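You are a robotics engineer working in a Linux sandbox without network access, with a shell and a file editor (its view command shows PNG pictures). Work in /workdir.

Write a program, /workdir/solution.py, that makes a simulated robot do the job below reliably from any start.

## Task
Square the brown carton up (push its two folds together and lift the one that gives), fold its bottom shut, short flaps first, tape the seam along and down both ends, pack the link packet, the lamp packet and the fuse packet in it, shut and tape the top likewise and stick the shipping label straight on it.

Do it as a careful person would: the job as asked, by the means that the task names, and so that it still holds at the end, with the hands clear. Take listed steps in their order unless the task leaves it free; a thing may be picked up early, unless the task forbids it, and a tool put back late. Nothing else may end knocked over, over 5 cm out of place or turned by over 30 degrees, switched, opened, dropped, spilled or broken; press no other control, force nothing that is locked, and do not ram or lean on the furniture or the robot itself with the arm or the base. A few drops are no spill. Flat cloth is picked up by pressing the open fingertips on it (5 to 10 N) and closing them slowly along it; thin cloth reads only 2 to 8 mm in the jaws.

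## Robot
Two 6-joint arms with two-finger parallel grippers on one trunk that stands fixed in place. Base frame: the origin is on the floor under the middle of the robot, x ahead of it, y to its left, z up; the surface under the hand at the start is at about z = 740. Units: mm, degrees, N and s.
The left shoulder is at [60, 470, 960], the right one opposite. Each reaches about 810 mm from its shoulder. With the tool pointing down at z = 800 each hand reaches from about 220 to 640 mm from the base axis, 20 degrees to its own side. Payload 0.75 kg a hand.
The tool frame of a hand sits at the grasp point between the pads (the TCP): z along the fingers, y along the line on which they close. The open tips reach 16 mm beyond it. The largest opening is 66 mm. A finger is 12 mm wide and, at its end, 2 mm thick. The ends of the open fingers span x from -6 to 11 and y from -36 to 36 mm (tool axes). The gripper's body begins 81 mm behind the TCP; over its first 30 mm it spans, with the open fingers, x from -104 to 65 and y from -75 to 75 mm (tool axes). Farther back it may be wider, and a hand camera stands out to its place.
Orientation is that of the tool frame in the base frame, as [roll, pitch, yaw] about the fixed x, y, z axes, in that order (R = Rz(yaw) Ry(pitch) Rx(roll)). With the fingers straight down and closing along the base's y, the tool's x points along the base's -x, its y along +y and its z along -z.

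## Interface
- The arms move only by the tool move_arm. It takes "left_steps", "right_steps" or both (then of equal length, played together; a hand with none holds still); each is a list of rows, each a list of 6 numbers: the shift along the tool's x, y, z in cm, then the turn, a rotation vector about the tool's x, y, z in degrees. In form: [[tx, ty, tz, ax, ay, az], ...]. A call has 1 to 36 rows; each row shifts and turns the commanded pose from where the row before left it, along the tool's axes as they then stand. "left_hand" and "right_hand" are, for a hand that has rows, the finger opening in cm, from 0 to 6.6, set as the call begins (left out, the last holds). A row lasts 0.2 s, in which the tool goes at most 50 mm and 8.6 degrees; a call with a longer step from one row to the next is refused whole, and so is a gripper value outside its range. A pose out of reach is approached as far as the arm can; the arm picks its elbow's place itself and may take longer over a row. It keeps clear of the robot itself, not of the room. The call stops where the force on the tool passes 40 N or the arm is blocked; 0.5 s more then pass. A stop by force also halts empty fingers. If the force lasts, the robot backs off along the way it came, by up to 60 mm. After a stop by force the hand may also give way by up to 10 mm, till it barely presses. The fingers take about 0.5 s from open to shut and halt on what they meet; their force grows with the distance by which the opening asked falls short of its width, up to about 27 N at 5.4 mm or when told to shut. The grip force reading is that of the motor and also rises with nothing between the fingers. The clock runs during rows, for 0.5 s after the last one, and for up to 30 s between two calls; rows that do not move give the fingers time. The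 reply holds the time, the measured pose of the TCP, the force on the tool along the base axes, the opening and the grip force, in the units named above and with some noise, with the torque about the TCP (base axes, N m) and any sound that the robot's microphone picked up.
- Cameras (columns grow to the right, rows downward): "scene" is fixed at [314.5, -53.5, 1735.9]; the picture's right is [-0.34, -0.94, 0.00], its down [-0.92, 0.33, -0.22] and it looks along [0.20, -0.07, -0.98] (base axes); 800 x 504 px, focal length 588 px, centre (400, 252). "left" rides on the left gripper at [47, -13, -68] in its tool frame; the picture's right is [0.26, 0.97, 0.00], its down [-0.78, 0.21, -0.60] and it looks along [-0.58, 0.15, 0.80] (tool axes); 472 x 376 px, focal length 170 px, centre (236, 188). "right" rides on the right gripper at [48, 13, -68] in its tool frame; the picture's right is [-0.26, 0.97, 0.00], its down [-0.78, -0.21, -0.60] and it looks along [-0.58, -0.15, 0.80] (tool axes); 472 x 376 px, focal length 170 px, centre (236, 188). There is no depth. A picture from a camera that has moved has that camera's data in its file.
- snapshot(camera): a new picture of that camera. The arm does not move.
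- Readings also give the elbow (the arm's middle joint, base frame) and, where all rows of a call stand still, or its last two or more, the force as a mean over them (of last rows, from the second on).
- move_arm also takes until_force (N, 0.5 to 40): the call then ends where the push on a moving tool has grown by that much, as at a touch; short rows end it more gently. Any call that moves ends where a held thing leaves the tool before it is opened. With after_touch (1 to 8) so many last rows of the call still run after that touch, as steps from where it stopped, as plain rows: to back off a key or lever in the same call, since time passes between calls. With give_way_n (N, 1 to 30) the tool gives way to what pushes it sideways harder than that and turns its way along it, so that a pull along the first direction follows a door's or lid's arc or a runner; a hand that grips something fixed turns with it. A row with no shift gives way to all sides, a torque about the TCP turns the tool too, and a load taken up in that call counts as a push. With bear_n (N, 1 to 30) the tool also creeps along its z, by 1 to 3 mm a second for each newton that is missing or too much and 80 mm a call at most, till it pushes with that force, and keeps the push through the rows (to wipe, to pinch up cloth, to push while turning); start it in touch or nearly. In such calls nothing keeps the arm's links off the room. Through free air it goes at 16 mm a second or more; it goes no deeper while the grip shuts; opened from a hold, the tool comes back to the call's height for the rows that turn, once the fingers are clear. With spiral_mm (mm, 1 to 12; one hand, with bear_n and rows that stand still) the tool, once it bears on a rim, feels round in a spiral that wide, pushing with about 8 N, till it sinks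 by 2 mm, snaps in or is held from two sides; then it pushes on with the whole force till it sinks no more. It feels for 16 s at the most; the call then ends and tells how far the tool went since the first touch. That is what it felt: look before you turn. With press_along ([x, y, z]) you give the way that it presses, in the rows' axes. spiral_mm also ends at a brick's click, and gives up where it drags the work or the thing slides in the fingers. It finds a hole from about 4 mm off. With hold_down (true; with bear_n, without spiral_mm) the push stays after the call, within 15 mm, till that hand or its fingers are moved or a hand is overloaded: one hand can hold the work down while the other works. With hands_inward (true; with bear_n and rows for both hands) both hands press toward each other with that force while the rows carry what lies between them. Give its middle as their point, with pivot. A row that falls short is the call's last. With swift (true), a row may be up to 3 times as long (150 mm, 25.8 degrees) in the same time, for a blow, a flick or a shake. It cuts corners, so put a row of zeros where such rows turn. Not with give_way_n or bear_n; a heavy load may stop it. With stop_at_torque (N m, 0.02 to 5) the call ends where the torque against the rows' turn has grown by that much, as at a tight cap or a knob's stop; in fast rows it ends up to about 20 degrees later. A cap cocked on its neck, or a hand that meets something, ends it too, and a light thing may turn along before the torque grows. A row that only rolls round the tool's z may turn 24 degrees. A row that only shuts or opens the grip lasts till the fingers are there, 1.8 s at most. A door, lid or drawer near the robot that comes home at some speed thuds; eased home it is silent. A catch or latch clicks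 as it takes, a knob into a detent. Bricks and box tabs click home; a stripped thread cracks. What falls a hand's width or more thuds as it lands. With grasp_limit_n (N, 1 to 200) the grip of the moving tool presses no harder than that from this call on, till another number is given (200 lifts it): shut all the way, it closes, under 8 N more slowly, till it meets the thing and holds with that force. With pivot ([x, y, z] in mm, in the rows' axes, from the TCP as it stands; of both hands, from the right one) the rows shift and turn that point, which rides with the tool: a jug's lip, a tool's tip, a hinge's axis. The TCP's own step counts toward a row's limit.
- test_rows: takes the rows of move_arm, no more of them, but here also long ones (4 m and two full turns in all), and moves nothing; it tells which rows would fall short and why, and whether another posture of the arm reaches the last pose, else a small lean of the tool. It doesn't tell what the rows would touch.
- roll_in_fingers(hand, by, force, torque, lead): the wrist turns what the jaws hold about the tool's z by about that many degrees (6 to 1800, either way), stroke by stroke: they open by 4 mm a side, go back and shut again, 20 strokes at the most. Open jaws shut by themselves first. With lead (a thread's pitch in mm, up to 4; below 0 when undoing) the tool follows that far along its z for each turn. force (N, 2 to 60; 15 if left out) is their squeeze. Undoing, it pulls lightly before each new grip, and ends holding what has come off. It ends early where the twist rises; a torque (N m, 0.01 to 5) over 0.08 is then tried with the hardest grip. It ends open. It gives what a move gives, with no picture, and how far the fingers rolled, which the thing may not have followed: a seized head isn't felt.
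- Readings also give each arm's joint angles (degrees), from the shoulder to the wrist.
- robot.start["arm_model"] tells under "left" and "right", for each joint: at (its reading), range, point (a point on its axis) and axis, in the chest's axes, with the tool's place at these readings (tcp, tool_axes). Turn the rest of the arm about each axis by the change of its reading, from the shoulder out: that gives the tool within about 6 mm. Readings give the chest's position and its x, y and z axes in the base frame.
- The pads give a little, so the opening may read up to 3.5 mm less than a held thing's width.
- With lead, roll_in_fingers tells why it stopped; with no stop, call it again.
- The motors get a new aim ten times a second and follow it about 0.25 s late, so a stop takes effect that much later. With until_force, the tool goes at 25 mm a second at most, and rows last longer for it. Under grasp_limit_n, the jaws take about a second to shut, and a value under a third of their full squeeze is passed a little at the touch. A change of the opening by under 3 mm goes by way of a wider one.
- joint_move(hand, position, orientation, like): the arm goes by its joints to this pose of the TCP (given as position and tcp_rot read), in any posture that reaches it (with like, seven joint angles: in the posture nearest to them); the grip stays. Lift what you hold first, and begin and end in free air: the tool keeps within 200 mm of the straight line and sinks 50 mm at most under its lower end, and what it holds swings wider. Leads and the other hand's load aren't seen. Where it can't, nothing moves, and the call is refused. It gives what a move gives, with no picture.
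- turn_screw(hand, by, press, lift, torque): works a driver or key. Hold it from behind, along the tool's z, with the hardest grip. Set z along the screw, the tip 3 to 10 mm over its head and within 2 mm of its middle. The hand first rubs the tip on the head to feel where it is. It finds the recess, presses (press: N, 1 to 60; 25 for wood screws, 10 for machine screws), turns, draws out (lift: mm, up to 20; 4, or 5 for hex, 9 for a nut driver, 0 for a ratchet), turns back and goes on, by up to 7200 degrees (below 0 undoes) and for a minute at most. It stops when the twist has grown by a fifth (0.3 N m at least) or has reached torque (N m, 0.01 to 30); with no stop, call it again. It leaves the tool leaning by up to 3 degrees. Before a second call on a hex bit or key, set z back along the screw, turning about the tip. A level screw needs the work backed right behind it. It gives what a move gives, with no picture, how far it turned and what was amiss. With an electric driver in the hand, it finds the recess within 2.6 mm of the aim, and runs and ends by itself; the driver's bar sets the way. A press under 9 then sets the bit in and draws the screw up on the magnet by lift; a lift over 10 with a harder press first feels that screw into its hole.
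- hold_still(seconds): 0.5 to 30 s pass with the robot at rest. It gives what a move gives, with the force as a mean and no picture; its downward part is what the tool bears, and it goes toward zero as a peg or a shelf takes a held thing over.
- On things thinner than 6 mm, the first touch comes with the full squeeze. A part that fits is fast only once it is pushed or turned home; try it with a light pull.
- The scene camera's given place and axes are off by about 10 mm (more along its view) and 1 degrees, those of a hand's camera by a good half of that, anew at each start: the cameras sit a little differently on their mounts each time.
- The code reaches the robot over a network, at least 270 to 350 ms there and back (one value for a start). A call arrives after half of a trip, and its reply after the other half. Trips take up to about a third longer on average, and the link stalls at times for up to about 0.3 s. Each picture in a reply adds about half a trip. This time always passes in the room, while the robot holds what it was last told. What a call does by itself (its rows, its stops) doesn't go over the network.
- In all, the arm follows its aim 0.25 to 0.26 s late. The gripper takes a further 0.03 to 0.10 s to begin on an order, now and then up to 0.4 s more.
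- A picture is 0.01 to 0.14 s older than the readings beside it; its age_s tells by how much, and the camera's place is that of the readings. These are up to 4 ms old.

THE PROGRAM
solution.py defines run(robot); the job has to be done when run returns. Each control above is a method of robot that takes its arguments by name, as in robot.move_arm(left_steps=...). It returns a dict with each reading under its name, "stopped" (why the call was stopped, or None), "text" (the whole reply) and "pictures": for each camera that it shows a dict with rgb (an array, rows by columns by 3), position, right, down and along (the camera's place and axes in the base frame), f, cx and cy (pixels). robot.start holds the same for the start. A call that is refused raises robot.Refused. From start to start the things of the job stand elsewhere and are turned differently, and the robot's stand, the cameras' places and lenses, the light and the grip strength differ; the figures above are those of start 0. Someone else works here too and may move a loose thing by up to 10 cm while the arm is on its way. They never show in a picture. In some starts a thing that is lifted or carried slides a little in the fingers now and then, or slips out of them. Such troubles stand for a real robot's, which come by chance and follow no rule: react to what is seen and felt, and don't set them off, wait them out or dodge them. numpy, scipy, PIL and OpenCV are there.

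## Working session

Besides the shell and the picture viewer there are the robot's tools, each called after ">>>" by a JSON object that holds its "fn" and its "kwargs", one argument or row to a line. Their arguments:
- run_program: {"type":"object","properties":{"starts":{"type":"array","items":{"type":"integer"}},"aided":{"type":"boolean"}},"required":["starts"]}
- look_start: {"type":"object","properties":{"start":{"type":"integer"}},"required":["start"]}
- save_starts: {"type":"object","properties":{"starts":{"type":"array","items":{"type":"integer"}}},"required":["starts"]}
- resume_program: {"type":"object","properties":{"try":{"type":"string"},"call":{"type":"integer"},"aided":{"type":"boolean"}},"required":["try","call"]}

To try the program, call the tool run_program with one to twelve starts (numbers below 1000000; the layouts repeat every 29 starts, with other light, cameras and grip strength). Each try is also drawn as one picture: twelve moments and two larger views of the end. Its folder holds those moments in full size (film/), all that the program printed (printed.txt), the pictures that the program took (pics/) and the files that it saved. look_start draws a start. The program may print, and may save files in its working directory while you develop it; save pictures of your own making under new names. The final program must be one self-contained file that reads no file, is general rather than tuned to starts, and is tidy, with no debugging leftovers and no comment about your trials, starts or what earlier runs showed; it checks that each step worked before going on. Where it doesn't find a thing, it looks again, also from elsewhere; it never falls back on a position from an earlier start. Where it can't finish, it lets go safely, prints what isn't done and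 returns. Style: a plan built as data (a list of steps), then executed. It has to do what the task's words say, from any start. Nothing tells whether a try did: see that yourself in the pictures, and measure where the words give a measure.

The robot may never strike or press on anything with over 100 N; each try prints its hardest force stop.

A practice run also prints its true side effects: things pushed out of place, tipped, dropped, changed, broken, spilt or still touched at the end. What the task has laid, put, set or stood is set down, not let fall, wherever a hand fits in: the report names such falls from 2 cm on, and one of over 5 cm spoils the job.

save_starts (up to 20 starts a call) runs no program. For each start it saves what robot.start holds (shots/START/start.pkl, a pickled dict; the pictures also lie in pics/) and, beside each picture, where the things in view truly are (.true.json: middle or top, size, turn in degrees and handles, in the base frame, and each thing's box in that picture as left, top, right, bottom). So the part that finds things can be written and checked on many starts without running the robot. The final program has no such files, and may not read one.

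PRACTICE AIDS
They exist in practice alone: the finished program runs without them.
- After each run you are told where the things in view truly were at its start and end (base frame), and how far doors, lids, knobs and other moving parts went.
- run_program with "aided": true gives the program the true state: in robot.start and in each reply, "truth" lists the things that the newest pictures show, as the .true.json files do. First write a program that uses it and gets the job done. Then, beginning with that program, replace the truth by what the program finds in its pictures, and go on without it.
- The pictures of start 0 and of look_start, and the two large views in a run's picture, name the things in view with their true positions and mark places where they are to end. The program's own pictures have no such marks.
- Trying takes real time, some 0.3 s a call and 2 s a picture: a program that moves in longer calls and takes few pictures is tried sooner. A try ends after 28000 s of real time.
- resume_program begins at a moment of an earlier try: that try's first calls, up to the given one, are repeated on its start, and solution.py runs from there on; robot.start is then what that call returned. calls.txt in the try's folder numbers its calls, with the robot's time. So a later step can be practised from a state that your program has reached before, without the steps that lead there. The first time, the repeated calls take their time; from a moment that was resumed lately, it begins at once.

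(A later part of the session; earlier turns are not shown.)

```bash
cd /workdir && wc -l src/* && cat src/h_packets.py
```

```text
   147 src/a_geometry.py
   481 src/b_arms.py
   223 src/c_vision.py
   151 src/d_things.py
    70 src/e_calibrate.py
   152 src/f_bench.py
   265 src/g_carton.py
   266 src/h_packets.py
   170 src/i_flaps.py
   301 src/j_tape.py
   124 src/k_label.py
    74 src/z_job.py
  2424 total
# ---------------------------------------------------------------- the packets

WORK_ZONE = block((0, 900), (-800, 118), (TABLE, TABLE + 175))
BEDS = {"link": (30.0, 7.0), "lamp": (-30.0, 7.0), "fuse": (0.0, 44.0)}    # along the carton, and height
DARKEST = {"link": -1.7, "lamp": -0.85, "fuse": -0.85}     # darker than this, shaded card has a packet's colour


def moving_holds(name, side=0):
    """Tool poses on a packet for carrying it about, the handiest first; side leans them across it."""
    return [tips_at((0, 0, PACKETS[name][2] - 19 + abs(side) / 6), spin(Y * side) @ tilted(tilt, toward))
            for tilt in (0, 20, -20, 38, -38, 50, 59) for toward in (90, -90)]


def half_turns(name):
    """The turns that leave a packet's shape as it is."""
    return [about(Z * PACKETS[name][2] / 2, axis * 180) for axis in (0 * Z, X, Y, Z)]


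def takings(name, T, side):
    """Ways to take a packet however it rests: its pose, the hold, and the roll with which it is then set down.

    One that lies on its side is let go leaning so far that it tips flat.
    """
    width, length, height = PACKETS[name]
    upward = np.argmax(abs(T[2, :3]))
    if upward == 2:
        return [(T, hold, 0) for hold in moving_holds(name, side)]
    if upward == 1:
        holds = [(tips_at((0, length / 2 - 35, height / 2 - 2), tilted(tilt, -90)), 0) for tilt in (45, 55, 35)]
    else:
        holds = [(tips_at((width / 2 - 16, 0, height / 2), spin(Y * 90) @ tilted(tilt, toward)), -42)
                 for tilt in (0, 25, -25) for toward in (90, -90)]
    return [(T @ turn, *hold) for hold in holds for turn in half_turns(name) if (T @ turn)[2, upward] > 0]


def packing_holds(name):
    """Shallow holds near one end, with which the hand fits between the carton's flaps."""
    hold = tips_at((0, 21, PACKETS[name][2] - 12), tilted(0, 90))
    return [hold, pose(R=spin(Z * 180)) @ hold]


class Packing(Squaring):
    """Moving the packets out of the way, and into the carton."""

    def can_take(self, hand, tool, others, opening=66):
        """Whether an open hand can come down to this pose between the other things."""
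        furniture = placed(FURNITURE, np.eye(4)) + [(BEAM, pose(10 * X))]
        return (all(self.arms[hand].postures(shifted(tool, step)) for step in (0 * Z, 65 * Z, 8 * X))
                and clearance(open_hand(tool, opening), others + furniture) > 3
                and self.arms[hand].entry([shifted(tool, 65 * Z), tool]) is not None)

    def is_aside(self, name, place, others):
        """Whether a packet lies out of the carton's way, ready for packing."""
        zones = [(WORK_ZONE, np.eye(4)), (LEFT_LANE, on_table(*self.stations["flat"]))][:1 if self.creased else 2]
        return clearance(parts_of(name, place), zones) > 0 and any(
            self.can_take("left", on_table(*place) @ hold, others + zones[:1]) for hold in packing_holds(name))

    def is_handy(self, name, place, others):
        return any(self.can_take("left", on_table(*place) @ hold, others) for hold in moving_holds(name)[:6])

    def is_beyond(self, name, place, _others):
        """Whether a packet that is not the next to be packed lies farther off than the carton will come."""
        parts, farthest = parts_of(name, place), max(station[0] for station in self.stations.values()) + 125
        if name == self.loose[0] or skin(parts)[:, 0].min() < farthest:
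            return False
        slide = Solid(skin(carton_model(self.carton)[1] + flat_parts(self.stations["flat"])))
        return clearance(parts, [(slide, np.eye(4))]) > 15

    @property
    def loose(self):
        return [name for name in PACKETS if name not in self.packed]

    def awkward(self, name):
        """0 for a packet that may stay; 1 if it lies flat where the left hand can take it with ease; else 2."""
        place, others = self.places[name], self.things(name, "carton")
        if len(place) > 3:
            return 2
        if self.is_aside(name, place, others) or (self.is_beyond(name, place, others) and next(
                self.free_places(name, others, self.is_aside, 0), None) is None):
            return 0
        return 1 if self.is_handy(name, place, others) else 2

    def free_places(self, name, others, suits, margin):
        """Places with room for a packet and fingers that suit it even if it is set down a little off.

        Those at the left come first, from the robot outward, and by margin farther from the table's edges.
        """
        lanes = [*range(50 + margin, 49, -10), *range(60 + margin, 420, 20)]
        for gap_wanted, across, turn, along in itertools.product((22, 17), lanes, (0, 90), range(22 + margin, 330, 8)):
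            T = self.table @ pose((along + turn / 4, turn / 5 - across, 0), spin(Z * turn))
            place = np.r_[T[:2, 3], heading(T[:, 0])]
            if (clearance(parts_of(name, place), others) > gap_wanted
                    and all(suits(name, place - off * Y, others) for off in {0, margin / 4})):
                yield place

    def edge_margin(self, names):
        """The widest margin with which these packets all find a place aside."""
        for margin in (40, 30, 20, 10):
            others = self.things("carton", *names)
            for name in names:
                place = next(self.free_places(name, others, self.is_aside, margin + 10), None)
                if place is None:
                    break
                others += parts_of(name, place)
            else:
                return margin
        return 0

    def wishes(self, levels):
        """Packets, each with what a new place has to be like, its margin and the hand's lean: the best first.

        If there is no room aside, the row there is closed up or, failing that, a packet is laid beyond the carton.
        """
        def closer(name, place, others):
            return place[0] < self.places[name][0] - 12 and self.is_aside(name, place, others)

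        def beyond(name, place, others):
            return self.is_beyond(name, place - 7 * (X + Y), others)

        names = sorted((name for name in levels if not self.is_covered(name)), key=lambda name: -len(self.places[name]))
        sides, margins = (0, 14, -14), {self.edge_margin([name for name in levels if levels[name]]), 0}
        for margin, side, level, name in itertools.product(sorted(margins)[::-1], sides, (0, 1), names):
            if levels[name] > level:
                yield name, (self.is_aside, self.is_handy)[level], margin, side
        if 1 in levels.values():
            yield from ((name, closer, 0, side) for side in sides for name in names if not levels[name])
            yield from ((name, beyond, 0, side) for name in sorted(names[::-1], key=lambda name: not levels[name])
                        for side in sides if not self.is_beyond(name, self.places[name], []))

    def next_shift(self, levels):
        """A packet, hand, pose, hold and new place with which the table gets tidier, or None."""
        for name, suits, margin, side in self.wishes(levels):
            others, T = self.things(name), resting(name, self.places[name])
            hands = HANDS if suits == self.is_handy else HANDS[:1]
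            ways = [(hand, start, hold, roll) for start, hold, roll in takings(name, T, side)
                    for hand in hands if self.can_take(hand, start @ hold, others)][:4 if levels[name] > 1 else None]
            for place in self.free_places(name, others, suits, margin) if ways else ():
                for (hand, start, hold, roll), turn in itertools.product(ways, (0, 180)):
                    there = np.r_[place + turn * Z, 1, 0, roll]
                    if self.can_take(hand, resting(name, there) @ hold, others, 50 if roll else 66):
                        return name, hand, start, hold, there
        return None

    def is_covered(self, name):
        """Whether a packet that has tumbled rests on this one."""
        return any(len(place) > len(self.places[name])
                   and clearance(parts_of(other, place), parts_of(name, self.places[name])) < 6
                   for other, place in self.places.items())

    def make_room(self):
        """Lay the packets that are still loose at the left, out of the carton's way."""
        shifted_one = True
        for _ in range(14):
            self.park()
            if shifted_one:
                self.find(*self.loose)
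            levels = {name: self.awkward(name) for name in self.loose}
            if not any(levels.values()):
                return
            if shift := self.next_shift(levels):
                name, hand, start, hold, there = shift
                if shifted_one := self.pick_packet(name, hand, start, hold):
                    self.set_packet(name, hand, there)
            elif self.is_at("packing"):
                self.stand("turning", 90)
            else:
                raise Trouble("there is no way to move the packets aside")
        raise Trouble("the packets are still in the way")

    def pick_packet(self, name, hand, thought, hold):
        """Lift a packet, if a closer look shows it in about the pose that was thought; gives whether it did."""
        arm, tool = self.arms[hand], thought @ hold
        self.reach(**{hand: [shifted(tool, 65 * Z), tool], hand + "_hand": 6.6})
        self.find(name, hands=(hand,))
        start = min(resting(name, self.places[name]) @ half_turns(name), key=lambda T: gap(T, thought)[1])
        if np.hypot(*gap(start, thought)) > 15:
            return False
        tool = start @ hold
        if gap(arm.aimed, tool)[0] > 80:
            self.reach(**{hand: [shifted(tool, 65 * Z), tool]})
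        self.move(**{hand: shifted(tool, 28 * Z)})
        self.settle(hand)
        self.move(**{hand: tool}, speed=60)
        self.grip(6, 18, **{hand: 0})
        if abs(arm.opening + 1.5 - abs(hold[:3, 1]).round() @ PACKETS[name]) > 5:
            raise Trouble(f"the {name} packet is not in the fingers")
        arm.held, self.taken[hand] = [(PACKET_SOLIDS[name], inv(hold))], (name, self.places.pop(name))
        self.move(**{hand: shifted(tool, 65 * Z)}, speed=90, carrying=True)
        self.still_holding(hand)
        return True

    def has_packet(self, hand):
        arm = self.arms[hand]
        return abs(arm.opening - abs(arm.held[0][1][1, :3]).round() @ PACKETS[self.taken[hand][0]]) < 8

    def still_holding(self, hand):
        if not self.has_packet(hand):
            raise Trouble(f"the {self.taken[hand][0]} packet has slipped out of the fingers")

    def set_packet(self, name, hand, place):
        arm = self.arms[hand]
        tool = min(resting(name, place) @ half_turns(name) @ inv(arm.held[0][1]),
                   key=lambda T: (T[2, 2] > -0.3, not self.can_take(hand, T, self.things(), 50)))
        away = [tool @ pose(-22 * Z), shifted(tool, 65 * Z)]
        self.reach(**{hand: [away[1], tool]}, carrying=True)
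        self.still_holding(hand)
        self.move(**{hand: tool}, speed=70, carrying=True)
        self.let_go(hand, arm.opening + 13)
        self.places[name] = place[:3]
        self.move(**{hand: away[not arm.postures(away[0]):]})

    def way_in(self, name):
        """Tool poses that bring a packet, low end first, from over the carton down to its bed."""
        def over(x, side):
            lean = pose(R=spin(-Y * side) @ spin(X * 15))
            lowest, tips = at(lean, PACKET_SOLIDS[name].points)[:, 2].min(), at(lean @ hold, TIP)
            return on_table(*self.carton[PLACE]) @ pose((x, 25 - tips[1], height - lowest)) @ lean @ hold

        (along, height), hold = BEDS[name], packing_holds(name)[0]
        bed = over(along, 6 * np.sign(along))
        return [raised(over(-15, 6), 225), raised(bed, 125), bed]

    def seen_inside(self, name):
        """Whether a packet shows in the carton."""
        floor = [(block((-85, 85), (-55, 55), (30, 70)), on_table(*self.carton[PLACE]))]
        mouth = [(block((-100, 100), (-70, 70), (170, 171)), floor[0][1])]
        for view in self.views("left"):
            distance = np.linalg.norm(view.camera[:3, 3] - floor[0][1][:3, 3])
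            seen = view.shows(name) * (view.tone[..., 2] > DARKEST[name])
            if (seen * view.cover(floor) * view.cover(mouth)).sum() * (distance / view.f) ** 2 > 500:
                return True
        return False

    def seen_outside(self, name):
        share, place = find_packet(self.past_carton(self.views("left")), name)
        return share > 0.5 and np.linalg.norm(place[:2] - self.carton[:2]) > 90

    def pack(self, name):
        self.park()
        if self.seen_outside(name) or not self.seen_inside(name):
            self.make_room()
            if not self.is_at("packing"):
                self.stand("packing", 90)
                self.park()
            T, others = on_table(*self.places[name]), self.things(name)
            holds = [hold for hold in packing_holds(name) if self.can_take("left", T @ hold, others)]
            if not holds:
                raise Trouble(f"there is no room to take the {name} packet")
            if not self.pick_packet(name, "left", T, holds[0]):
                raise Trouble(f"the {name} packet has moved")
            self.locate()
            self.reach(left=self.way_in(name), carrying=True)
            self.still_holding("left")
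            self.locate("left")
            way = self.way_in(name)
            self.move(left=way[0], carrying=True)
            self.settle("left")
            self.move(left=way[1:], speed=60, carrying=True)
            self.let_go("left", PACKETS[name][0] + 10)
            self.move(left=way[1::-1], speed=90)
            if not self.seen_inside(name):
                raise Trouble(f"the {name} packet does not show in the carton")
        self.packed.append(name)
        self.places.pop(name, None)
```

```bash
cd /workdir && cat src/g_carton.py
```

```text
# ---------------------------------------------------------------- squaring and turning the carton

# What the carton sweeps as it is squared, and where the left hand lies meanwhile, from the flat carton's middle.
SQUARING_ROOM = Solid([(x, y, z) for x, z in ((-170, 0), (170, 0), (170, 150), (-230, 150), (-288, 76))
                       for y in (-120, 120)])
LEFT_LANE = Solid([(x, side * y, z) for x, y in ((-170, 50), (-240, 80), (-295, 80), (-335, 36))
                   for side in (1, -1) for z in (0, 100)])


def stop(x, tilt, up=0.0):
    """The left hand with its fingertips on the table, in the frame of the left fold."""
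    return tips_at((x, 0, 10 * np.sin(np.radians(tilt)) + up), tilted(tilt, 0), TOE)


def clamp(middle, out, roll, tilt, up):
    """Both hands' poses with the open fingertips against the carton's two end walls."""
    frame = middle @ pose(Y * up, spin(X * roll))
    return {name: frame @ tips_at(X * side * (LONG / 2 + CARD + out), tilted(tilt, 90 + 90 * side), TOE)
            for name, side in SIDE.items()}


class Squaring(Bench):
    """Bringing the flat carton into shape, and turning it over."""

    @property
    def left_fold(self):
        """On the table under the left fold of the lying carton: x toward the right fold."""
        return carton_model(self.carton)[1][0][1] @ pose(-CARD * Z)

    def choose_stations(self):
        """Where the carton is worked on: clear of feeder and gun, and near the robot, where both arms reach."""
        others = self.things("carton", *PACKETS)

        def cost(place):
            T = on_table(*place)
            parts = [(SQUARING_ROOM, T), (LEFT_LANE, T)] + open_hand(T @ tips_at((190, 0, 5), tilted(30, 180, 90)), 15)
            room = min(clearance(parts, others), clearance(others, parts), at(inv(self.table), T[:3, 3])[0] - 40)
            return 20 * max(0, 18 - room) + abs(place[0] - 365) + abs(place[1] - min(-160, left_edge - 436)) / 2

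        (edge, left_edge), feeder = self.table[:2, 3], skin(parts_of("label", self.places["label"]))[:, 0].min()
        taping = np.clip(edge + 92, 368, max(425, edge + 80))
        self.stations = {
            "flat": np.array(min(itertools.product(range(300, 420, 5), range(-195, -100, 5), [-90.0]), key=cost)),
            "turning": np.array([max(np.clip(feeder - 92, 355, 392), edge + 95), -165, -90.0]),
            "taping": np.array([taping, np.interp(taping, (380, 425), (-178, -162)), -90.0]),
            "packing": np.array([min(max(355, edge + 60), feeder - 92), -5, -90.0])}

    def sliding_ways(self):
        """Fingertip poses that slide the flat carton to its place or, if the left hand is too far, nearer to that."""
        def way(place, spot, R):
            frames = [on_table(*between) for between in np.linspace(self.carton[PLACE], place, 9)]
            return [tips_at(at(T, spot), R, HEEL) for T in [shifted(frames[0], 40 * Z)] + frames]

        for x, y, tilt, toward in itertools.product((-70, -135), (0, -80, 80), (25, 38), (-80, -45)):
            left = way(self.stations["flat"], (x, y, 12), tilted(tilt, toward))
            if self.left.entry(left) is not None and min(
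                    clearance(open_hand(tool), self.things("carton") + [(BEAM, pose(8 * X))]) for tool in left) > 8:
                return {"left": left, "right": way(self.stations["flat"], (150, 0, 12), tilted(12, 60))}
        step = (self.stations["flat"] + 15 * Y - self.carton[PLACE]) * (1, 1, 0)
        return {"right": way(self.carton[PLACE] + step * min(1, 70 / np.linalg.norm(step)), (60, 0, 12), tilted(8, 0))}

    def lay_straight(self):
        """Slide the flat carton to the place for squaring."""
        for _ in range(7):
            self.park()
            self.locate(*HANDS, skew=0)
            if abs((self.carton[PLACE] - self.stations["flat"]) / (10, 12, 5)).max() < 1:
                return
            ways = self.sliding_ways()
            self.reach(**ways, **{name + "_hand": 0 for name in ways})
            if self.locate(skew=0) > 15:
                continue
            self.move(**{name: way[1] for name, way in ways.items()}, speed=60)
            self.move(push={name: -14 * Z for name in ways})
            self.move(**{name: way[2:] for name, way in ways.items()}, speed=70, rest=2, push={
                name: 5.5 * unit(np.diff(np.array(way)[1:, :3, 3], axis=0)) - 14 * Z for name, way in ways.items()})
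            self.carton[PLACE] = self.stations["flat"]
            self.withdraw(*ways)
        raise Trouble("the flat carton does not come to lie straight")

    def brace(self, tilt, right, opening):
        """Set the left fingertips on the table against the left fold, and bring the right hand to its first pose.

        right gives that hand's poses in the frame of the fold, which is returned.
        """
        self.reach(left=self.left_fold @ [stop(-25, tilt, 60), stop(0, tilt), stop(0, 55)],
                   right=self.left_fold @ right, left_hand=6.6, right_hand=6.6)
        if self.locate(*HANDS, skew=0.1) > 15:
            raise Trouble("the carton has moved")
        self.move(left=self.left_fold @ stop(-16, tilt, 8), right=self.left_fold @ right[1],
                  right_hand=opening / 10, speed=70)
        self.settle(*HANDS)
        return self.left_fold

    def push_folds(self):
        """Push the two folds together and lift the right one as it gives, till the walls lean the other way.

        Each hand rests on the table so that its pushing edge is as high as the hinge of its fold.
        """
        opening = (15.5, 14.5, 16.0, 13.5)[self.squeezes % 4]
        edge = TIP + Y * (opening / 2 + 0.6)

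        def right(skew, out=0.0, up=0.0):
            return tips_at(LONG * X + spin(-Y * skew) @ X * WIDE + (out, 0, CARD + up), tilted(30, 180, 90), edge)

        def squeeze(force, slope, down=8.0):
            along = fold[:3, :3] @ spin(-Y * slope) @ X
            return {"left": min(force, 19) * along * (1, 1, 0) - down * Z, "right": -force * along}

        def span():
            return np.linalg.norm(at(self.left.now, TOE) - at(self.right.now, edge))

        self.squeezes += 1
        fold = self.brace(23, [right(0, 20, 60), right(0, 12, 14), right(FLAT_SKEW), right(118)], opening)
        self.move(left=fold @ stop(-8, 23), right=fold @ right(FLAT_SKEW, 8),
                  push={name: -3 * Z for name in HANDS}, speed=30, rest=3)
        if self.right.force[2] > 11:
            self.make_up("right", 3)
        self.move(left=fold @ stop(2, 23), right=fold @ right(FLAT_SKEW, -2), push=squeeze(13, 14, 3), speed=15, rest=2)
        flat = span()
        self.move(right=[fold @ pose(R=spin(-Y * a)) @ right(FLAT_SKEW) for a in (5, 10)],
                  push=squeeze(13, 11), speed=50, rest=1)
        for force in range(16, 35, 3):
            if span() < flat - 5:
                break
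            if force > 31:
                self.move(push=squeeze(8, 11))
                self.move(right=fold @ right(FLAT_SKEW), speed=50)
                raise Trouble("the folds do not give")
            self.move(push=squeeze(force, 11), rest=1)
        skews = np.linspace(36, 118, 8)
        self.move(left=[fold @ stop(0, np.interp(a, (20, 95), (28, 55))) for a in skews],
                  right=[fold @ right(a, 0, -1) for a in skews], speed=50, rest=2,
                  push=by_hand([squeeze(np.interp(a, (36, 75), (11, 5)), 0.4 * a) for a in skews]))
        self.move(right=[fold @ right(a) for a in (105, 92, 80)], push=squeeze(0, 0, 0), speed=60)
        self.move(left=fold @ [stop(-20, 55, 8), stop(-70, 45, 100)], right=fold @ [right(70, 25, 10), right(70, 70, 50)])
        self.carton = np.r_[at(fold, (112, 0, 0))[:2], self.carton[2], 0, 80, np.zeros(8)]

    def overbend(self):
        """Take the upper right edge between two fingers well beyond square and back, so that the creases yield."""
        def top(skew, up=0.0):
            corner = LONG * X + spin(-Y * skew) @ X * WIDE + Z * (2 * CARD + up)
            return tips_at(corner - 24 * X, tilted(np.interp(skew, (100, 145), (25, 5)), 180, 90), TIP + 22 * Y)

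        def bend(angles):
            angles = np.linspace(*angles, int(abs(angles[1] - angles[0]) / 9) + 2)
            self.move(right=[fold @ top(a) for a in angles], speed=70, rest=2,
                      push={"right": [-np.interp(a, (70, 110), (3, 8)) * Z for a in angles]})

        start, halfway, skew = self.carton[SKEW], 116, 141
        fold = self.brace(55, [top(start, 50), top(start, 25), top(90), top(skew)], 44)
        self.move(left=fold @ stop(-5, 55, 6), right=fold @ top(start, 8), speed=40)
        self.move(left=fold @ stop(-5, 55), right=fold @ top(start), push={"left": -8 * Z, "right": -3 * Z}, speed=40)
        bend((start, halfway))
        self.move(left=fold @ [stop(-15, 55, 8), stop(-150, 55, 120)], push={"left": 0 * Z})
        bend((halfway, skew))
        self.wait(1.5)
        self.move(right=[fold @ top(a) for a in np.linspace(skew, 90, 6)] + [fold @ top(90, 50)], speed=70,
                  push={"right": [-force * Z for force in (6, 5, 4, 3, 1, 0, 0)]})
        self.move(right=fold @ tips_at((320, 0, 200), tilted(20, 180, 90)), right_hand=6.6)
        self.carton[:2], self.carton[SKEW] = at(fold, (100, 0, 0))[:2], 90

    def square(self):
        self.locate(*HANDS, skew=15)
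        if self.carton[SKEW] == FLAT_SKEW:
            self.lay_straight()
            self.push_folds()
            self.locate(*HANDS, skew=15)
        if self.carton[SKEW] == FLAT_SKEW:
            raise Trouble("the carton has stayed flat")
        for _ in range(4):
            if self.carton[SKEW] > 87:
                break
            self.overbend()
            self.locate(*HANDS, skew=15)
        if abs(self.carton[SKEW] - 90) > 7:
            raise Trouble(f"the carton's corners stand at {self.carton[SKEW]:.0f} degrees")

    def carry(self, place, roll, first=0.0, tilt=40.0, up=10.0, force=10.0):
        """Clamp the carton between both hands, turn it to a roll about its length and set it down at a place.

        The hands begin rolled by about first, lean by tilt and hold it by up toward its top.
        """
        def way():
            states = np.linspace(self.carton, np.r_[place, roll, self.carton[SKEW:]], 7)
            middles = [shifted(carton_model(state)[0], 14 * Z) for state in states]
            return [self.middle] + middles + [shifted(middles[-1], -14 * Z)]

        def hands(middle, out=0.0, height=0.0, more=0.0):
            return clamp(shifted(middle, height * Z), out, first + more - before, tilt, up)

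        def room(more):
            ways = by_hand([hands(shifted(middle, 12 * X), more=more) for middle in way()])
            return min(0, *(self.arms[name].room_on(ways[name], self.things("carton")) for name in HANDS))

        before = self.carton[ROLL]
        first += max((0, 10, 20, -10, 30), key=room)
        self.reach(**by_hand([hands(self.middle, 35, 70)] + [hands(middle) for middle in way()]),
                   left_hand=6.6, right_hand=6.6)
        if self.locate(*HANDS) > 20:
            raise Trouble("the carton has moved")
        middles = way()
        self.move(**hands(middles[0], 15))
        self.settle(*HANDS)
        self.move(**hands(middles[0]), speed=40)
        squeezes = [{"left": force * middle[:3, 0], "right": -force * middle[:3, 0]} for middle in middles]
        self.move(push=squeezes[0], rest=1)
        self.move(**by_hand([hands(middle) for middle in middles]), push=by_hand(squeezes), speed=55, turn=15, rest=1)
        self.carton[:4] = *place, roll
        self.move(push={name: 0 * Z for name in HANDS})
        self.move(**by_hand([hands(middles[-1], 30), hands(middles[-1], 40, 70)]), speed=80)
        self.locate(*HANDS, skew=3, rolls={before} - {roll})

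    def slide_open(self, place):
        """While both its ends are open the carton is too limp to clamp: slide it square by its upper short flaps.

        The left hand bends its flap a little outward, or it would not reach.
        """
        def way(name, tilt):
            side, states = SIDE[name], np.linspace(self.carton, np.r_[place, -90, 92, np.zeros(8)], 7)
            pinch = pose(R=spin(X * 10 * (name == "left"))) @ tips_at(
                (WIDE / 2, -52, -CARD / 2), aim(spin(-Z * side * tilt) @ Y, x=Y))
            poses = [carton_model(state)[1][6 - side][1] @ pinch for state in states]
            return [poses[0] @ pose(-70 * Z), *poses, poses[-1] @ pose(-70 * Z)]

        def ways(part):
            return {name: way(name, tilt)[part] for name, tilt in tilts.items()}

        tilts = {name: tilt for name, arm in self.arms.items() for tilt in (48, 40, 30, 20)
                 if arm.entry([shifted(tool, (5, -8, 0)) for tool in way(name, tilt)]) is not None}
        if not tilts:
            raise Trouble("the carton stands out of reach")
        self.reach(**ways(slice(None)), **{name + "_hand": 6.6 for name in tilts})
        if self.locate(*HANDS, skew=4) > 20:
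            raise Trouble("the carton has moved")
        self.move(**ways(slice(2)), speed=60)
        self.settle(*tilts)
        self.grip(4, 200, **dict.fromkeys(tilts, 0))
        self.move(**ways(slice(2, -1)), speed=40, turn=15, rest=2)
        self.settle(*tilts, within=4, tries=1)
        self.grip(**dict.fromkeys(tilts, 66))
        self.move(**ways(-1), speed=80)
        self.carton[PLACE], self.carton[SKEW] = place, 88
        self.locate(*HANDS, skew=8)

    def is_at(self, station):
        return self.carton[ROLL] != 0 and np.linalg.norm((self.carton[PLACE] - self.stations[station])[:2]) < 50

    def stand(self, station, roll):
        """Have the carton stand at a station: bottom up with a roll of -90, upright with 90."""
        place, turning = self.stations[station], self.stations["turning"]
        turns = {(0, -90): (place, -90, 45), (-90, 90): (turning, 0, -55), (0, 90): (turning, 90, -65)}
        self.locate(*HANDS, flaps=12, rolls={0, self.carton[ROLL] or roll} - {self.carton[ROLL]})
        for _ in range(6):
            if self.carton[ROLL] != roll:
                self.carry(*turns[self.carton[ROLL], roll], tilt=72, up=6 * (self.carton[ROLL] == 0 < roll), force=6)
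            elif abs((self.carton[:SKEW + 1] - (*place, roll, 90)) / (9, 12, 5, 1, 9)).max() < 1:
                return
            elif self.creased:
                self.carry(place, roll, force=10 + 2 * len(self.packed))
            else:
                self.slide_open(place)
        raise Trouble("the carton does not come to stand where it should")
```

```bash
cd /workdir && cat src/b_arms.py
```

```text
# ---------------------------------------------------------------- arms

class Trouble(Exception):
    """A step did not work."""


JOINTS = [0, 1, 3, 4, 5, 6]
FRICTION = np.array([0.08, 0.65, 0.35, 0.2, 0.2, 0.15])       # degrees that a moving joint trails
LINK_LOADS = ((1, 0.8, (12, 0, 207)), (2, 0.79, (0, 0, 106)), (3, 0.42, (0, 0, 51)),
              (4, 0.42, (0, 0, 47)), (5, 0.6, (-8, 0, -110)))
SAG = np.array([0, 0.11, 0.13, 0.7, 0.2, 3.0])                 # degrees for each N m of own weight
GIVE = np.array([0.78, 0.13, 0.15, 0.7, 0.4, 3.0])             # degrees for each N m from outside
DOWN = aim(-Z, x=-X)
PARK = {"left": pose((330, 380, 1020), DOWN), "right": pose((330, -560, 1020), DOWN)}
UPRIGHT = np.array([0, 0, 0, 0, 60, 0])
STRIDE = np.array([4.5, 4.5, 6, 13, 11, 16])                   # degrees in a row through free air
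OTHER = {"left": "right", "right": "left"}
HEEL, TOE = np.array([10.0, 0.0, 15.0]), np.array([0.0, 0.0, 15.0])   # the tips' two corners
TIP = np.array([5.0, 0.0, 16.0])                               # middle of the fingertips, tool axes
HAND_SOLIDS = [block((-22, 30), (-75, 75), (-112, -81)), block((-30, 30), (-30, 30), (-225, -110)),
               block((-130, -62), (-32, 32), (-165, -105)), block((36, 62), (-26, 26), (-95, -64))]
LINK_SOLIDS = {1: block((-30, 85), (-45, 45), (60, 330)), 2: block((-30, 30), (-45, 45), (-30, 200)),
               3: block((-35, 35), (-40, 40), (0, 120))}
BEAM = block((-200, 160), (-600, 600), (400, 860))             # the robot's own body
# The table, the beam, and the back of the table, where the leaflet leans.
FURNITURE = [block((0, 1200), (-1200, 1200), (400, TABLE)), BEAM,
             Solid([(x, y, z) for x, z in ((665, TABLE), (1200, TABLE), (790, 1080), (1200, 1080)) for y in (-560, 20)])]


@functools.cache
def fingers(opening):
    corners = [(0, -1, 15), (10, -1, 15), (0, 1, 15), (10, 1, 15), (-22, 4, -55), (26, 4, -55),
               (-22, 24, -55), (26, 28, -55), (-20, 4, -81), (20, 4, -81), (-20, 22, -81), (20, 22, -81)]
    return [Solid([(x, side * (opening / 2 + y), z) for x, y, z in corners]) for side in (1, -1)]


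def open_hand(tool, opening=66):
    return placed(fingers(opening) + HAND_SOLIDS, tool)


def finger_end(opening, side):
    """The wedge that a finger's end shows to the cameras."""
    corners = [(0.35, -0.9, 13.7), (9.9, -0.9, 13.7), (0.35, 0.6, 13.7), (9.9, 0.6, 13.7),
               (-11.4, 2.25, -20), (16.6, 2.25, -20), (-11.4, 10, -20), (16.6, 15.5, -20)]
    return Solid([(x, side * (opening / 2 + y), z) for x, y, z in corners])


def tilted(tilt, toward, yaw=None):
    """Tool axes: fingers down, turned by yaw, then leant so that they point toward a heading.

    Without a yaw, the camera ends up under the hand.
    """
    return spin(spin(Z * toward) @ -Y * tilt) @ spin(Z * (toward if yaw is None else yaw)) @ DOWN


def tips_at(point, R, spot=TIP):
    """The tool pose that puts the fingertips, or another spot of the tool, at a place."""
    return pose(np.asarray(point, float) - R @ spot, R)


def raised(tool, height):
    """The same pose with the fingertips at a height over the table."""
    return shifted(tool, Z * (TABLE + height - at(tool, TIP)[2]))


def by_hand(moments):
    """Turn a list of {hand: value} into {hand: list of values}."""
    return {name: [moment[name] for moment in moments] for name in moments[0]}


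def past_straight(rows):
    """Rows of both arms' joints, changed so that a wrist passes its straight pose in one row of its own."""
    rows[1:-1, :, 4] = np.copysign(np.maximum(abs(rows[1:-1, :, 4]), 11.5), rows[1:-1, :, 4])
    passed = [rows[0]]
    for before, after in zip(rows, rows[1:]):
        crossing = (before * after < 0) & (np.arange(6) == 4)
        passed += [np.where(crossing, after, before)] * bool(crossing.any()) + [after]
    return np.array(passed)


class Arm:
    """One arm: its kinematics, what its readings are off by, and what it was last told."""

    def __init__(self, name, start):
        model = start["arm_model"][name]
        points = np.array(model["point"])
        upper = points[3] - points[1]
        self.name = name
        self.sign = np.sign(model["axis"][0][2])
        self.shoulder = points[1] + np.round(start["chest position"])
        self.upper = np.linalg.norm(upper)
        self.fore = np.linalg.norm(points[5] - points[3])
        self.hand = np.linalg.norm(model["tcp"] - points[5])
        ahead = spin(Z * self.sign * model["at"][0]) @ X
        self.crook = np.degrees(np.arctan2(upper @ ahead, upper[2])) - model["at"][1]
        self.limits = np.array(model["range"])[JOINTS]
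        self.axes = np.array([Z * self.sign, Y, Y, Z * self.sign, Y, Z * self.sign])
        self.links = np.array([self.shoulder, 0 * Z, spin(Y * self.crook) @ Z * self.upper,
                               Z * (self.fore - 100), Z * 100, Z * self.hand])
        self.base, self.offset = np.eye(4), np.zeros(6)
        self.habits = np.column_stack([FRICTION, -np.ones(6), np.zeros(6)])
        self.doubt = np.tile(np.diag([0.15, 0.3, 0.2]) ** 2, (6, 1, 1))
        self.spot, self.held, self.way_out = TIP, [], []
        self.read(start)
        self.slacken()
        picture = start["pictures"][name]
        self.given_mount = inv(self.told) @ camera_pose(picture)
        self.mount = self.given_mount

    def read(self, reply):
        turn = Rotation.from_euler("xyz", reply[self.name + "_tcp_rot"], degrees=True)
        tool = pose(reply[self.name + "_position"], turn.as_matrix())
        coarse = np.array(reply[self.name + "_joint angles"])[JOINTS]
        self.q = self.refine(tool, coarse)
        self.opening = reply[self.name + "_gripper_width"]
        self.force = np.array(reply[self.name + "_ft_force"])

    def frames(self, q):
        T, frames = np.eye(4), []
        for link, axis, angle in zip(self.links, self.axes, q):
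            T = T @ pose(link, spin(axis * angle))
            frames.append(T)
        return frames

    def jacobian(self, q):
        """Tool shift in mm and turn in degrees for one degree of each joint."""
        frames = self.frames(q)
        axes = np.array([F[:3, :3] @ a for F, a in zip(frames, self.axes)])
        levers = np.array([frames[-1][:3, 3] - F[:3, 3] for F in frames])
        return np.vstack([np.radians(np.cross(axes, levers)).T, axes.T])

    def refine(self, tool, q):
        """Joint readings near q that give this tool reading."""
        for _ in range(3):
            now, J = self.frames(q)[-1], self.jacobian(q)
            miss = np.r_[tool[:3, 3] - now[:3, 3], spin_of(tool[:3, :3] @ now[:3, :3].T)]
            q = q + np.linalg.solve(J.T @ J + 0.3 * np.eye(6), J.T @ miss)
        return q

    def place(self, q):
        """Where the tool truly is at these joint readings."""
        return self.base @ self.frames(q + self.offset)[-1]

    @property
    def now(self):
        return self.place(self.q)

    @property
    def aimed(self):
        return self.place(self.goal)

    def postures(self, tool):
        """All joint readings, elbow up, that truly put the tool there."""
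        T = inv(self.base) @ tool
        wrist = T[:3, 3] - self.hand * T[:3, 2] - self.shoulder
        bend = (wrist @ wrist - self.upper ** 2 - self.fore ** 2) / (2 * self.upper * self.fore)
        if abs(bend) > 1:
            return []
        bend = np.arccos(bend)
        lift = np.arctan2(np.hypot(*wrist[:2]), wrist[2]) - np.arctan2(
            self.fore * np.sin(bend), self.upper + self.fore * np.cos(bend))
        lift, bend, swing = np.degrees(lift), np.degrees(bend), heading(wrist)
        R = (spin(Z * swing) @ spin(Y * (lift + bend))).T @ T[:3, :3]
        found = []
        for way in (1, -1):
            roll, pitch = heading(way * R[:, 2]), way * np.degrees(np.arccos(np.clip(R[2, 2], -1, 1)))
            twist = heading(((spin(Z * roll) @ spin(Y * pitch)).T @ R)[:, 0])
            q = np.array([swing * self.sign, lift - self.crook, bend + self.crook,
                          roll * self.sign, pitch, twist * self.sign]) - self.offset
            if (q > self.limits[:, 0] + 2).all() and (q < self.limits[:, 1] - 2).all() and q[2] > 20:
                found.append(q)
        return found

    def solve(self, tool, near):
        found = self.postures(tool)
        if not found:
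            raise Trouble(f"the {self.name} hand cannot reach {tool[:3, 3].round()}")
        return min(found, key=lambda q: abs(q - near).sum())

    def onward(self, q, tool, most=60):
        """The next joint readings on a way."""
        then = self.solve(tool, q)
        if abs(then - q).max() > most:
            raise Trouble(f"the {self.name} wrist would have to flip")
        return then

    def effort(self, q):
        """How unhandy a posture is: far from the present one, twisted, or near a joint's limit."""
        return abs(q - self.goal).sum() + 3 * abs(q[3]) + 40 * max(0, abs(q).max() - 145)

    def entry(self, way):
        """The handiest posture at the first pose from which the others can be reached in turn, or None."""
        if not all(self.postures(tool) for tool in way):
            return None
        for first in sorted(self.postures(way[0]), key=self.effort):
            with contextlib.suppress(Trouble):
                q = first
                for start, end in zip(way, way[1:]):
                    rows = int(np.max(np.divide(gap(start, end), (30, 6)))) + 1
                    for row in range(rows):
                        q = self.onward(q, blend(start, end, (row + 1) / rows), 35)
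                return first
        return None

    def parts(self, q):
        """The solids of the fingers, the hand, the links and what is held."""
        frames = [self.base @ F for F in self.frames(q + self.offset)]
        return (placed(fingers(round(self.opening)) + HAND_SOLIDS, frames[-1])
                + [(solid, frames[link]) for link, solid in LINK_SOLIDS.items()]
                + [(solid, frames[-1] @ T) for solid, T in self.held])

    def room_on(self, way, others):
        """How far the arm keeps from the others at the poses of a way; minus infinity if it cannot go it."""
        q = self.entry(way)
        return -np.inf if q is None else min(clearance(self.parts(self.solve(tool, q)), others) for tool in way)

    def sag(self, q):
        frames, torque = self.frames(q), np.zeros(6)
        for link, mass, centre in LINK_LOADS:
            point = at(frames[link], centre)
            for j, F in enumerate(frames[:link + 1]):
                lever, axis = point - F[:3, 3], F[:3, :3] @ self.axes[j]
                torque[j] += 0.00981 * mass * (lever[0] * axis[1] - lever[1] * axis[0])
        return SAG * torque

    def traits(self):
        """What keeps each joint from its command: friction, weight and a bias. habits are their gains."""
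        return np.column_stack([self.lean, self.sag(self.goal), np.ones(6)])

    def learn(self):
        """Refit the habits to where a move through free air has ended."""
        traits = self.traits()
        spread = np.einsum("jik,jk->ji", self.doubt, traits)
        gain = spread / ((spread * traits).sum(1, keepdims=True) + 0.35 ** 2)
        self.habits = self.habits + gain * np.clip(self.goal - self.q, -1.2, 1.2)[:, None]
        self.doubt = self.doubt - gain[:, :, None] * spread[:, None, :]

    def give(self, q, force, spot):
        """How much further the joints must be sent for a spot of the tool to bear a force."""
        J, lever = self.jacobian(q), self.frames(q)[-1][:3, :3] @ spot
        return GIVE * (np.degrees(J[:3].T @ force) + J[3:].T @ np.cross(lever, force)) / 1000

    def order(self, q):
        """The pose to command, clear of the beam, so that the soft joints arrive at q and push as they should."""
        bent = self.give(q, self.push, self.spot)
        step = q + bent - self.goal - self.bent
        self.anchored &= abs(q - self.goal).max() < 0.01
        self.lean = np.clip(np.where(abs(step) < 1e-3, 0.7, 1.0) * self.lean + step / 0.25, -1, 1) * (not self.anchored)
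        self.goal, self.bent = q, bent
        told = self.frames(q + (self.habits * self.traits()).sum(1) + bent + self.trim)[-1]
        return shifted(told, (X + Z) * max(0, 4 - clearance(placed(HAND_SOLIDS, told), [(BEAM, np.eye(4))])))

    def anchor(self):
        """Aim at where the hand now rests, so that it pushes just as it is told till it is sent elsewhere."""
        if self.postures(self.now):
            self.goal, self.trim, self.anchored = self.q.copy(), np.zeros(6), True

    def slacken(self):
        """At the start and after a stop, the command is only about where the arm stands."""
        self.goal, self.told = self.q.copy(), self.frames(self.q)[-1]
        self.lean, self.trim, self.bent = np.zeros((3, 6))
        self.push, self.known, self.anchored = np.zeros(3), False, False


class Body:
    """Both arms, moved by true tool poses."""

    def __init__(self, robot):
        self.robot = robot
        self.arms = {name: Arm(name, robot.start) for name in HANDS}
        self.left, self.right = self.arms["left"], self.arms["right"]

    def take(self, reply):
        for arm in self.arms.values():
            arm.read(reply)
        return reply["stopped"] or next((line for line in reply["text"].splitlines() if "out of reach" in line), None)

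    def wait(self, seconds=0.5):
        self.take(self.robot.hold_still(seconds=seconds))

    def hop(self, name, q):
        """Go a short way by the robot's own joint move: it passes a straight wrist, and the command is then known."""
        arm = self.arms[name]
        told = arm.order(q)
        turn = Rotation.from_matrix(told[:3, :3]).as_euler("xyz", degrees=True)
        with contextlib.suppress(self.robot.Refused):
            stopped = self.take(self.robot.joint_move(hand=name, position=told[:3, 3].tolist(),
                                                      orientation=turn.tolist(), like=np.insert(q, 2, 0).tolist()))
            arm.told, arm.known = told, True
            if stopped:
                self.give_up(HANDS, stopped)

    def give_up(self, names, stopped):
        for name in names:
            self.arms[name].slacken()
        raise Trouble(f"a move was stopped: {stopped}")

    def obstacles(self):
        """What the arms have to keep clear of, as (solid, pose) parts."""
        return placed(FURNITURE, np.eye(4))

    def routes(self, goals):
        """Ways by the joints to the goals, as rows: the straight one first, then higher and wider ones."""
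        ends = {name: (self.arms[name].goal, q) for name, q in goals.items()}
        rise = np.array([0, -9, 0, 0, 0, 0])
        steps = sorted(itertools.product(range(4), repeat=2), key=sum)
        for wide, (first, last) in itertools.product((False, True), steps):
            stops = []
            for name, (start, end) in ends.items():
                rest = self.arms[name].solve(PARK[name], UPRIGHT)[:3]
                stops.append([start, start + first * rise, *[np.r_[rest, q[3:]] for q in (start, end) if wide],
                              end + last * rise, end])
            stops = np.swapaxes(stops, 0, 1)
            rows = [np.linspace(a, b, int(np.ceil(np.linalg.norm((b - a) / STRIDE, axis=1).max())) + 1)[1:]
                    for a, b in zip(stops, stops[1:])]
            yield dict(zip(goals, np.swapaxes(past_straight(np.vstack([stops[:1], *rows])), 0, 1)))

    def room(self, route, obstacles):
        """By how much a route keeps farther from everything than it has to."""
        kept = []
        for row in zip(*route.values()):
            parts = {name: arm.parts(dict(zip(route, row)).get(name, arm.goal)) for name, arm in self.arms.items()}
            kept.append([clearance(parts[name], obstacles + parts[OTHER[name]]) for name in route])
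        kept = np.array(kept)
        away = 3 * np.arange(len(kept))[:, None] - 4
        return (kept - np.minimum(np.minimum(kept[0] + away, kept[-1] + away[::-1]), 22)).min()

    def follow(self, route, **options):
        """Play a route's rows, with a hop wherever a wrist is about straight."""
        straight = {name: rows[:-1, 4] * rows[1:, 4] < 60 for name, rows in route.items()}
        cuts = np.flatnonzero(np.any(list(straight.values()), 0)) + 1
        for start, end in zip([0, *cuts], [*cuts, None]):
            self.play({name: [(q, np.zeros(3)) for q in rows[start:end]] for name, rows in route.items()}, **options)
            for name in route:
                if end and straight[name][end - 1]:
                    self.hop(name, route[name][end])

    def swing(self, goals, **options):
        """Go through free air by the joints, round what is in the way."""
        obstacles, best = self.obstacles(), (-np.inf, None)
        for route in self.routes(goals):
            best = max(best, (self.room(route, obstacles), route), key=lambda tried: tried[0])
            if best[0] >= 0:
                break
        if best[0] < -14:
            raise Trouble(f"there is no free way for the {' and '.join(goals)} hand")
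        for arm in map(self.arms.get, goals):
            arm.trim, arm.push = np.zeros(6), np.zeros(3)
            if not arm.known:
                self.hop(arm.name, arm.goal)
        self.follow({name: np.array([*rows[:-1], 0.3 * rows[-2:][0] + 0.7 * rows[-1], rows[-1]])
                     for name, rows in best[1].items()}, **options)
        for arm in map(self.arms.get, goals):
            if abs(arm.q - arm.goal).max() > 20:
                arm.slacken()
                raise Trouble(f"the {arm.name} arm has taken another posture")
            if not arm.held:
                arm.learn()

    def park(self, *names):
        goals = {name: self.arms[name].solve(PARK[name], UPRIGHT) for name in names or HANDS}
        goals = {name: q for name, q in goals.items() if abs(q - self.arms[name].goal).max() > 1}
        if goals:
            self.swing(goals)

    def reach(self, left=None, right=None, **options):
        """Swing to the first of a hand's poses, in a posture in which it can go on through the others."""
        goals = {name: self.arms[name].entry(np.reshape(way, (-1, 4, 4)))
                 for name, way in zip(HANDS, (left, right)) if way is not None}
        for name, q in goals.items():
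            if q is None:
                raise Trouble(f"the {name} hand cannot reach all that it has to")
        self.swing(goals, **options)

    def move(self, left=None, right=None, push=None, speed=140.0, turn=28.0, rest=0, **options):
        """Move along straight lines through tool poses; both hands keep in step.

        push gives, for a hand, the force that it is to bear with: one, or one for each pose.
        """
        ways = {}
        for name, way in zip(HANDS, (left, right)):
            arm = self.arms[name]
            if way is not None or name in (push or {}):
                poses = np.reshape(arm.aimed if way is None else way, (-1, 4, 4))
                forces = np.reshape((push or {}).get(name, arm.push), (-1, 3))
                ways[name] = [(arm.aimed, arm.push)] + [(poses[:k + 1][-1], forces[:k + 1][-1])
                                                        for k in range(max(len(poses), len(forces)))]
        legs = max(map(len, ways.values()))
        ways = {name: way + way[-1:] * (legs - len(way)) for name, way in ways.items()}
        track = {name: [(self.arms[name].goal, None)] for name in ways}
        for i in range(1, legs):
            spans = [(*gap(way[i - 1][0], way[i][0]), np.linalg.norm(way[i][1] - way[i - 1][1]))
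                     for way in ways.values()]
            rows = max(1, int(np.ceil(np.max(np.divide(spans, (speed, turn, 15))) / 0.2 - 1e-6)))
            for name, way in ways.items():
                (start, first), (end, last) = way[i - 1:i + 1]
                for share in np.arange(1, rows + 1) / rows:
                    q = self.arms[name].onward(track[name][-1][0], blend(start, end, share))
                    track[name].append((q, first + share * (last - first)))
        self.play({name: goals[1:] + goals[-1:] * rest for name, goals in track.items()}, **options)

    def play(self, track, carrying=False, **options):
        """Send joint goals with their pushes, one for each row.

        The move goes on after a row that falls just a little short and, unless it is carrying, after losing hold.
        Any other stop also resets the command of a hand that stands still.
        """
        done, count = 0, len(next(iter(track.values())))
        for _ in range(count + 3):
            part, rows, told = range(done, min(count, done + 36)), {}, {}
            for name, goals in track.items():
                arm, steps = self.arms[name], []
                for i in part:
                    q, arm.push = goals[i]
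                    told[name, i] = arm.order(q)
                    step, arm.told = inv(arm.told) @ told[name, i], told[name, i]
                    steps.append(np.r_[step[:3, 3] / 10, spin_of(step)])
                rows[name + "_steps"] = np.array(steps)
            longest = max((np.linalg.norm(r.reshape(-1, 2, 3), axis=2) / (4.95, 8.5)).max() for r in rows.values())
            extra = {"swift": True} if longest > 1 else {}
            stopped = self.take(self.robot.move_arm(**{k: r.tolist() for k, r in rows.items()}, **options, **extra))
            done = part.stop
            if stopped:
                row, short = re.search(r"row (\d+)", stopped), re.search(r"short by ([\d.]+) mm and ([\d.]+)", stopped)
                if not short:
                    track = {name: track.get(name, [(arm.goal, arm.push)] * count) for name, arm in self.arms.items()}
                slight = short and float(short[1]) + 3 * float(short[2]) < 14
                if not slight and (carrying or "left the tool" not in stopped):
                    break
                done = min(part.start + int(row[1]), done) if row else done
                for arm in map(self.arms.get, track):
                    arm.told, arm.known = told[arm.name, done - 1] if short else arm.frames(arm.q)[-1], False
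                done -= not short
            if done == count:
                return
        self.give_up(track, stopped)

    def stay(self, names, rows=1, **options):
        self.play({name: [(self.arms[name].goal, self.arms[name].push)] * rows for name in names}, **options)

    def grip(self, rows=3, limit=None, **openings):
        """Set finger openings, in mm."""
        options = {name + "_hand": min(width, 66) / 10 for name, width in openings.items()}
        if limit:
            options["grasp_limit_n"] = limit
        self.stay(openings, rows, **options)

    def settle(self, *names, within=2.2, tries=2):
        """Trim the commands of hands in free air till they stand where they were sent."""
        for _ in range(tries):
            late = [self.arms[n] for n in names
                    if np.max(np.divide(gap(self.arms[n].now, self.arms[n].aimed), (1, 0.5))) > within]
            if not late:
                return
            for arm in late:
                miss = arm.goal - arm.q
                arm.trim = arm.trim + 0.8 * miss
                arm.lean = np.where(abs(miss) > 0.1, np.sign(miss), arm.lean) / 0.7
            self.stay([arm.name for arm in late])

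    def make_up(self, name, most=8):
        """Trim the command of a hand that bears down by what its force reading lacks."""
        arm = self.arms[name]
        arm.trim = arm.trim + arm.give(arm.goal, Z * np.clip((arm.push + arm.force)[2], -most, most), arm.spot)
        self.stay([name])

    def withdraw(self, *names):
        """Stop pushing, leave by the way out if there is one, then draw back and up as far as the hands can go."""
        self.move(push={name: np.zeros(3) for name in names})
        for name in names:
            arm = self.arms[name]
            way_out, arm.way_out = arm.way_out, []
            if len(way_out) and all(map(arm.postures, way_out)):
                self.move(**{name: way_out}, speed=50)
            back = arm.aimed @ pose(-30 * Z)
            for way in ([back, shifted(back, 60 * Z)], [back], [shifted(arm.aimed, 25 * Z)]):
                with contextlib.suppress(Trouble):
                    self.move(**{name: way}, speed=80)
                    break
```

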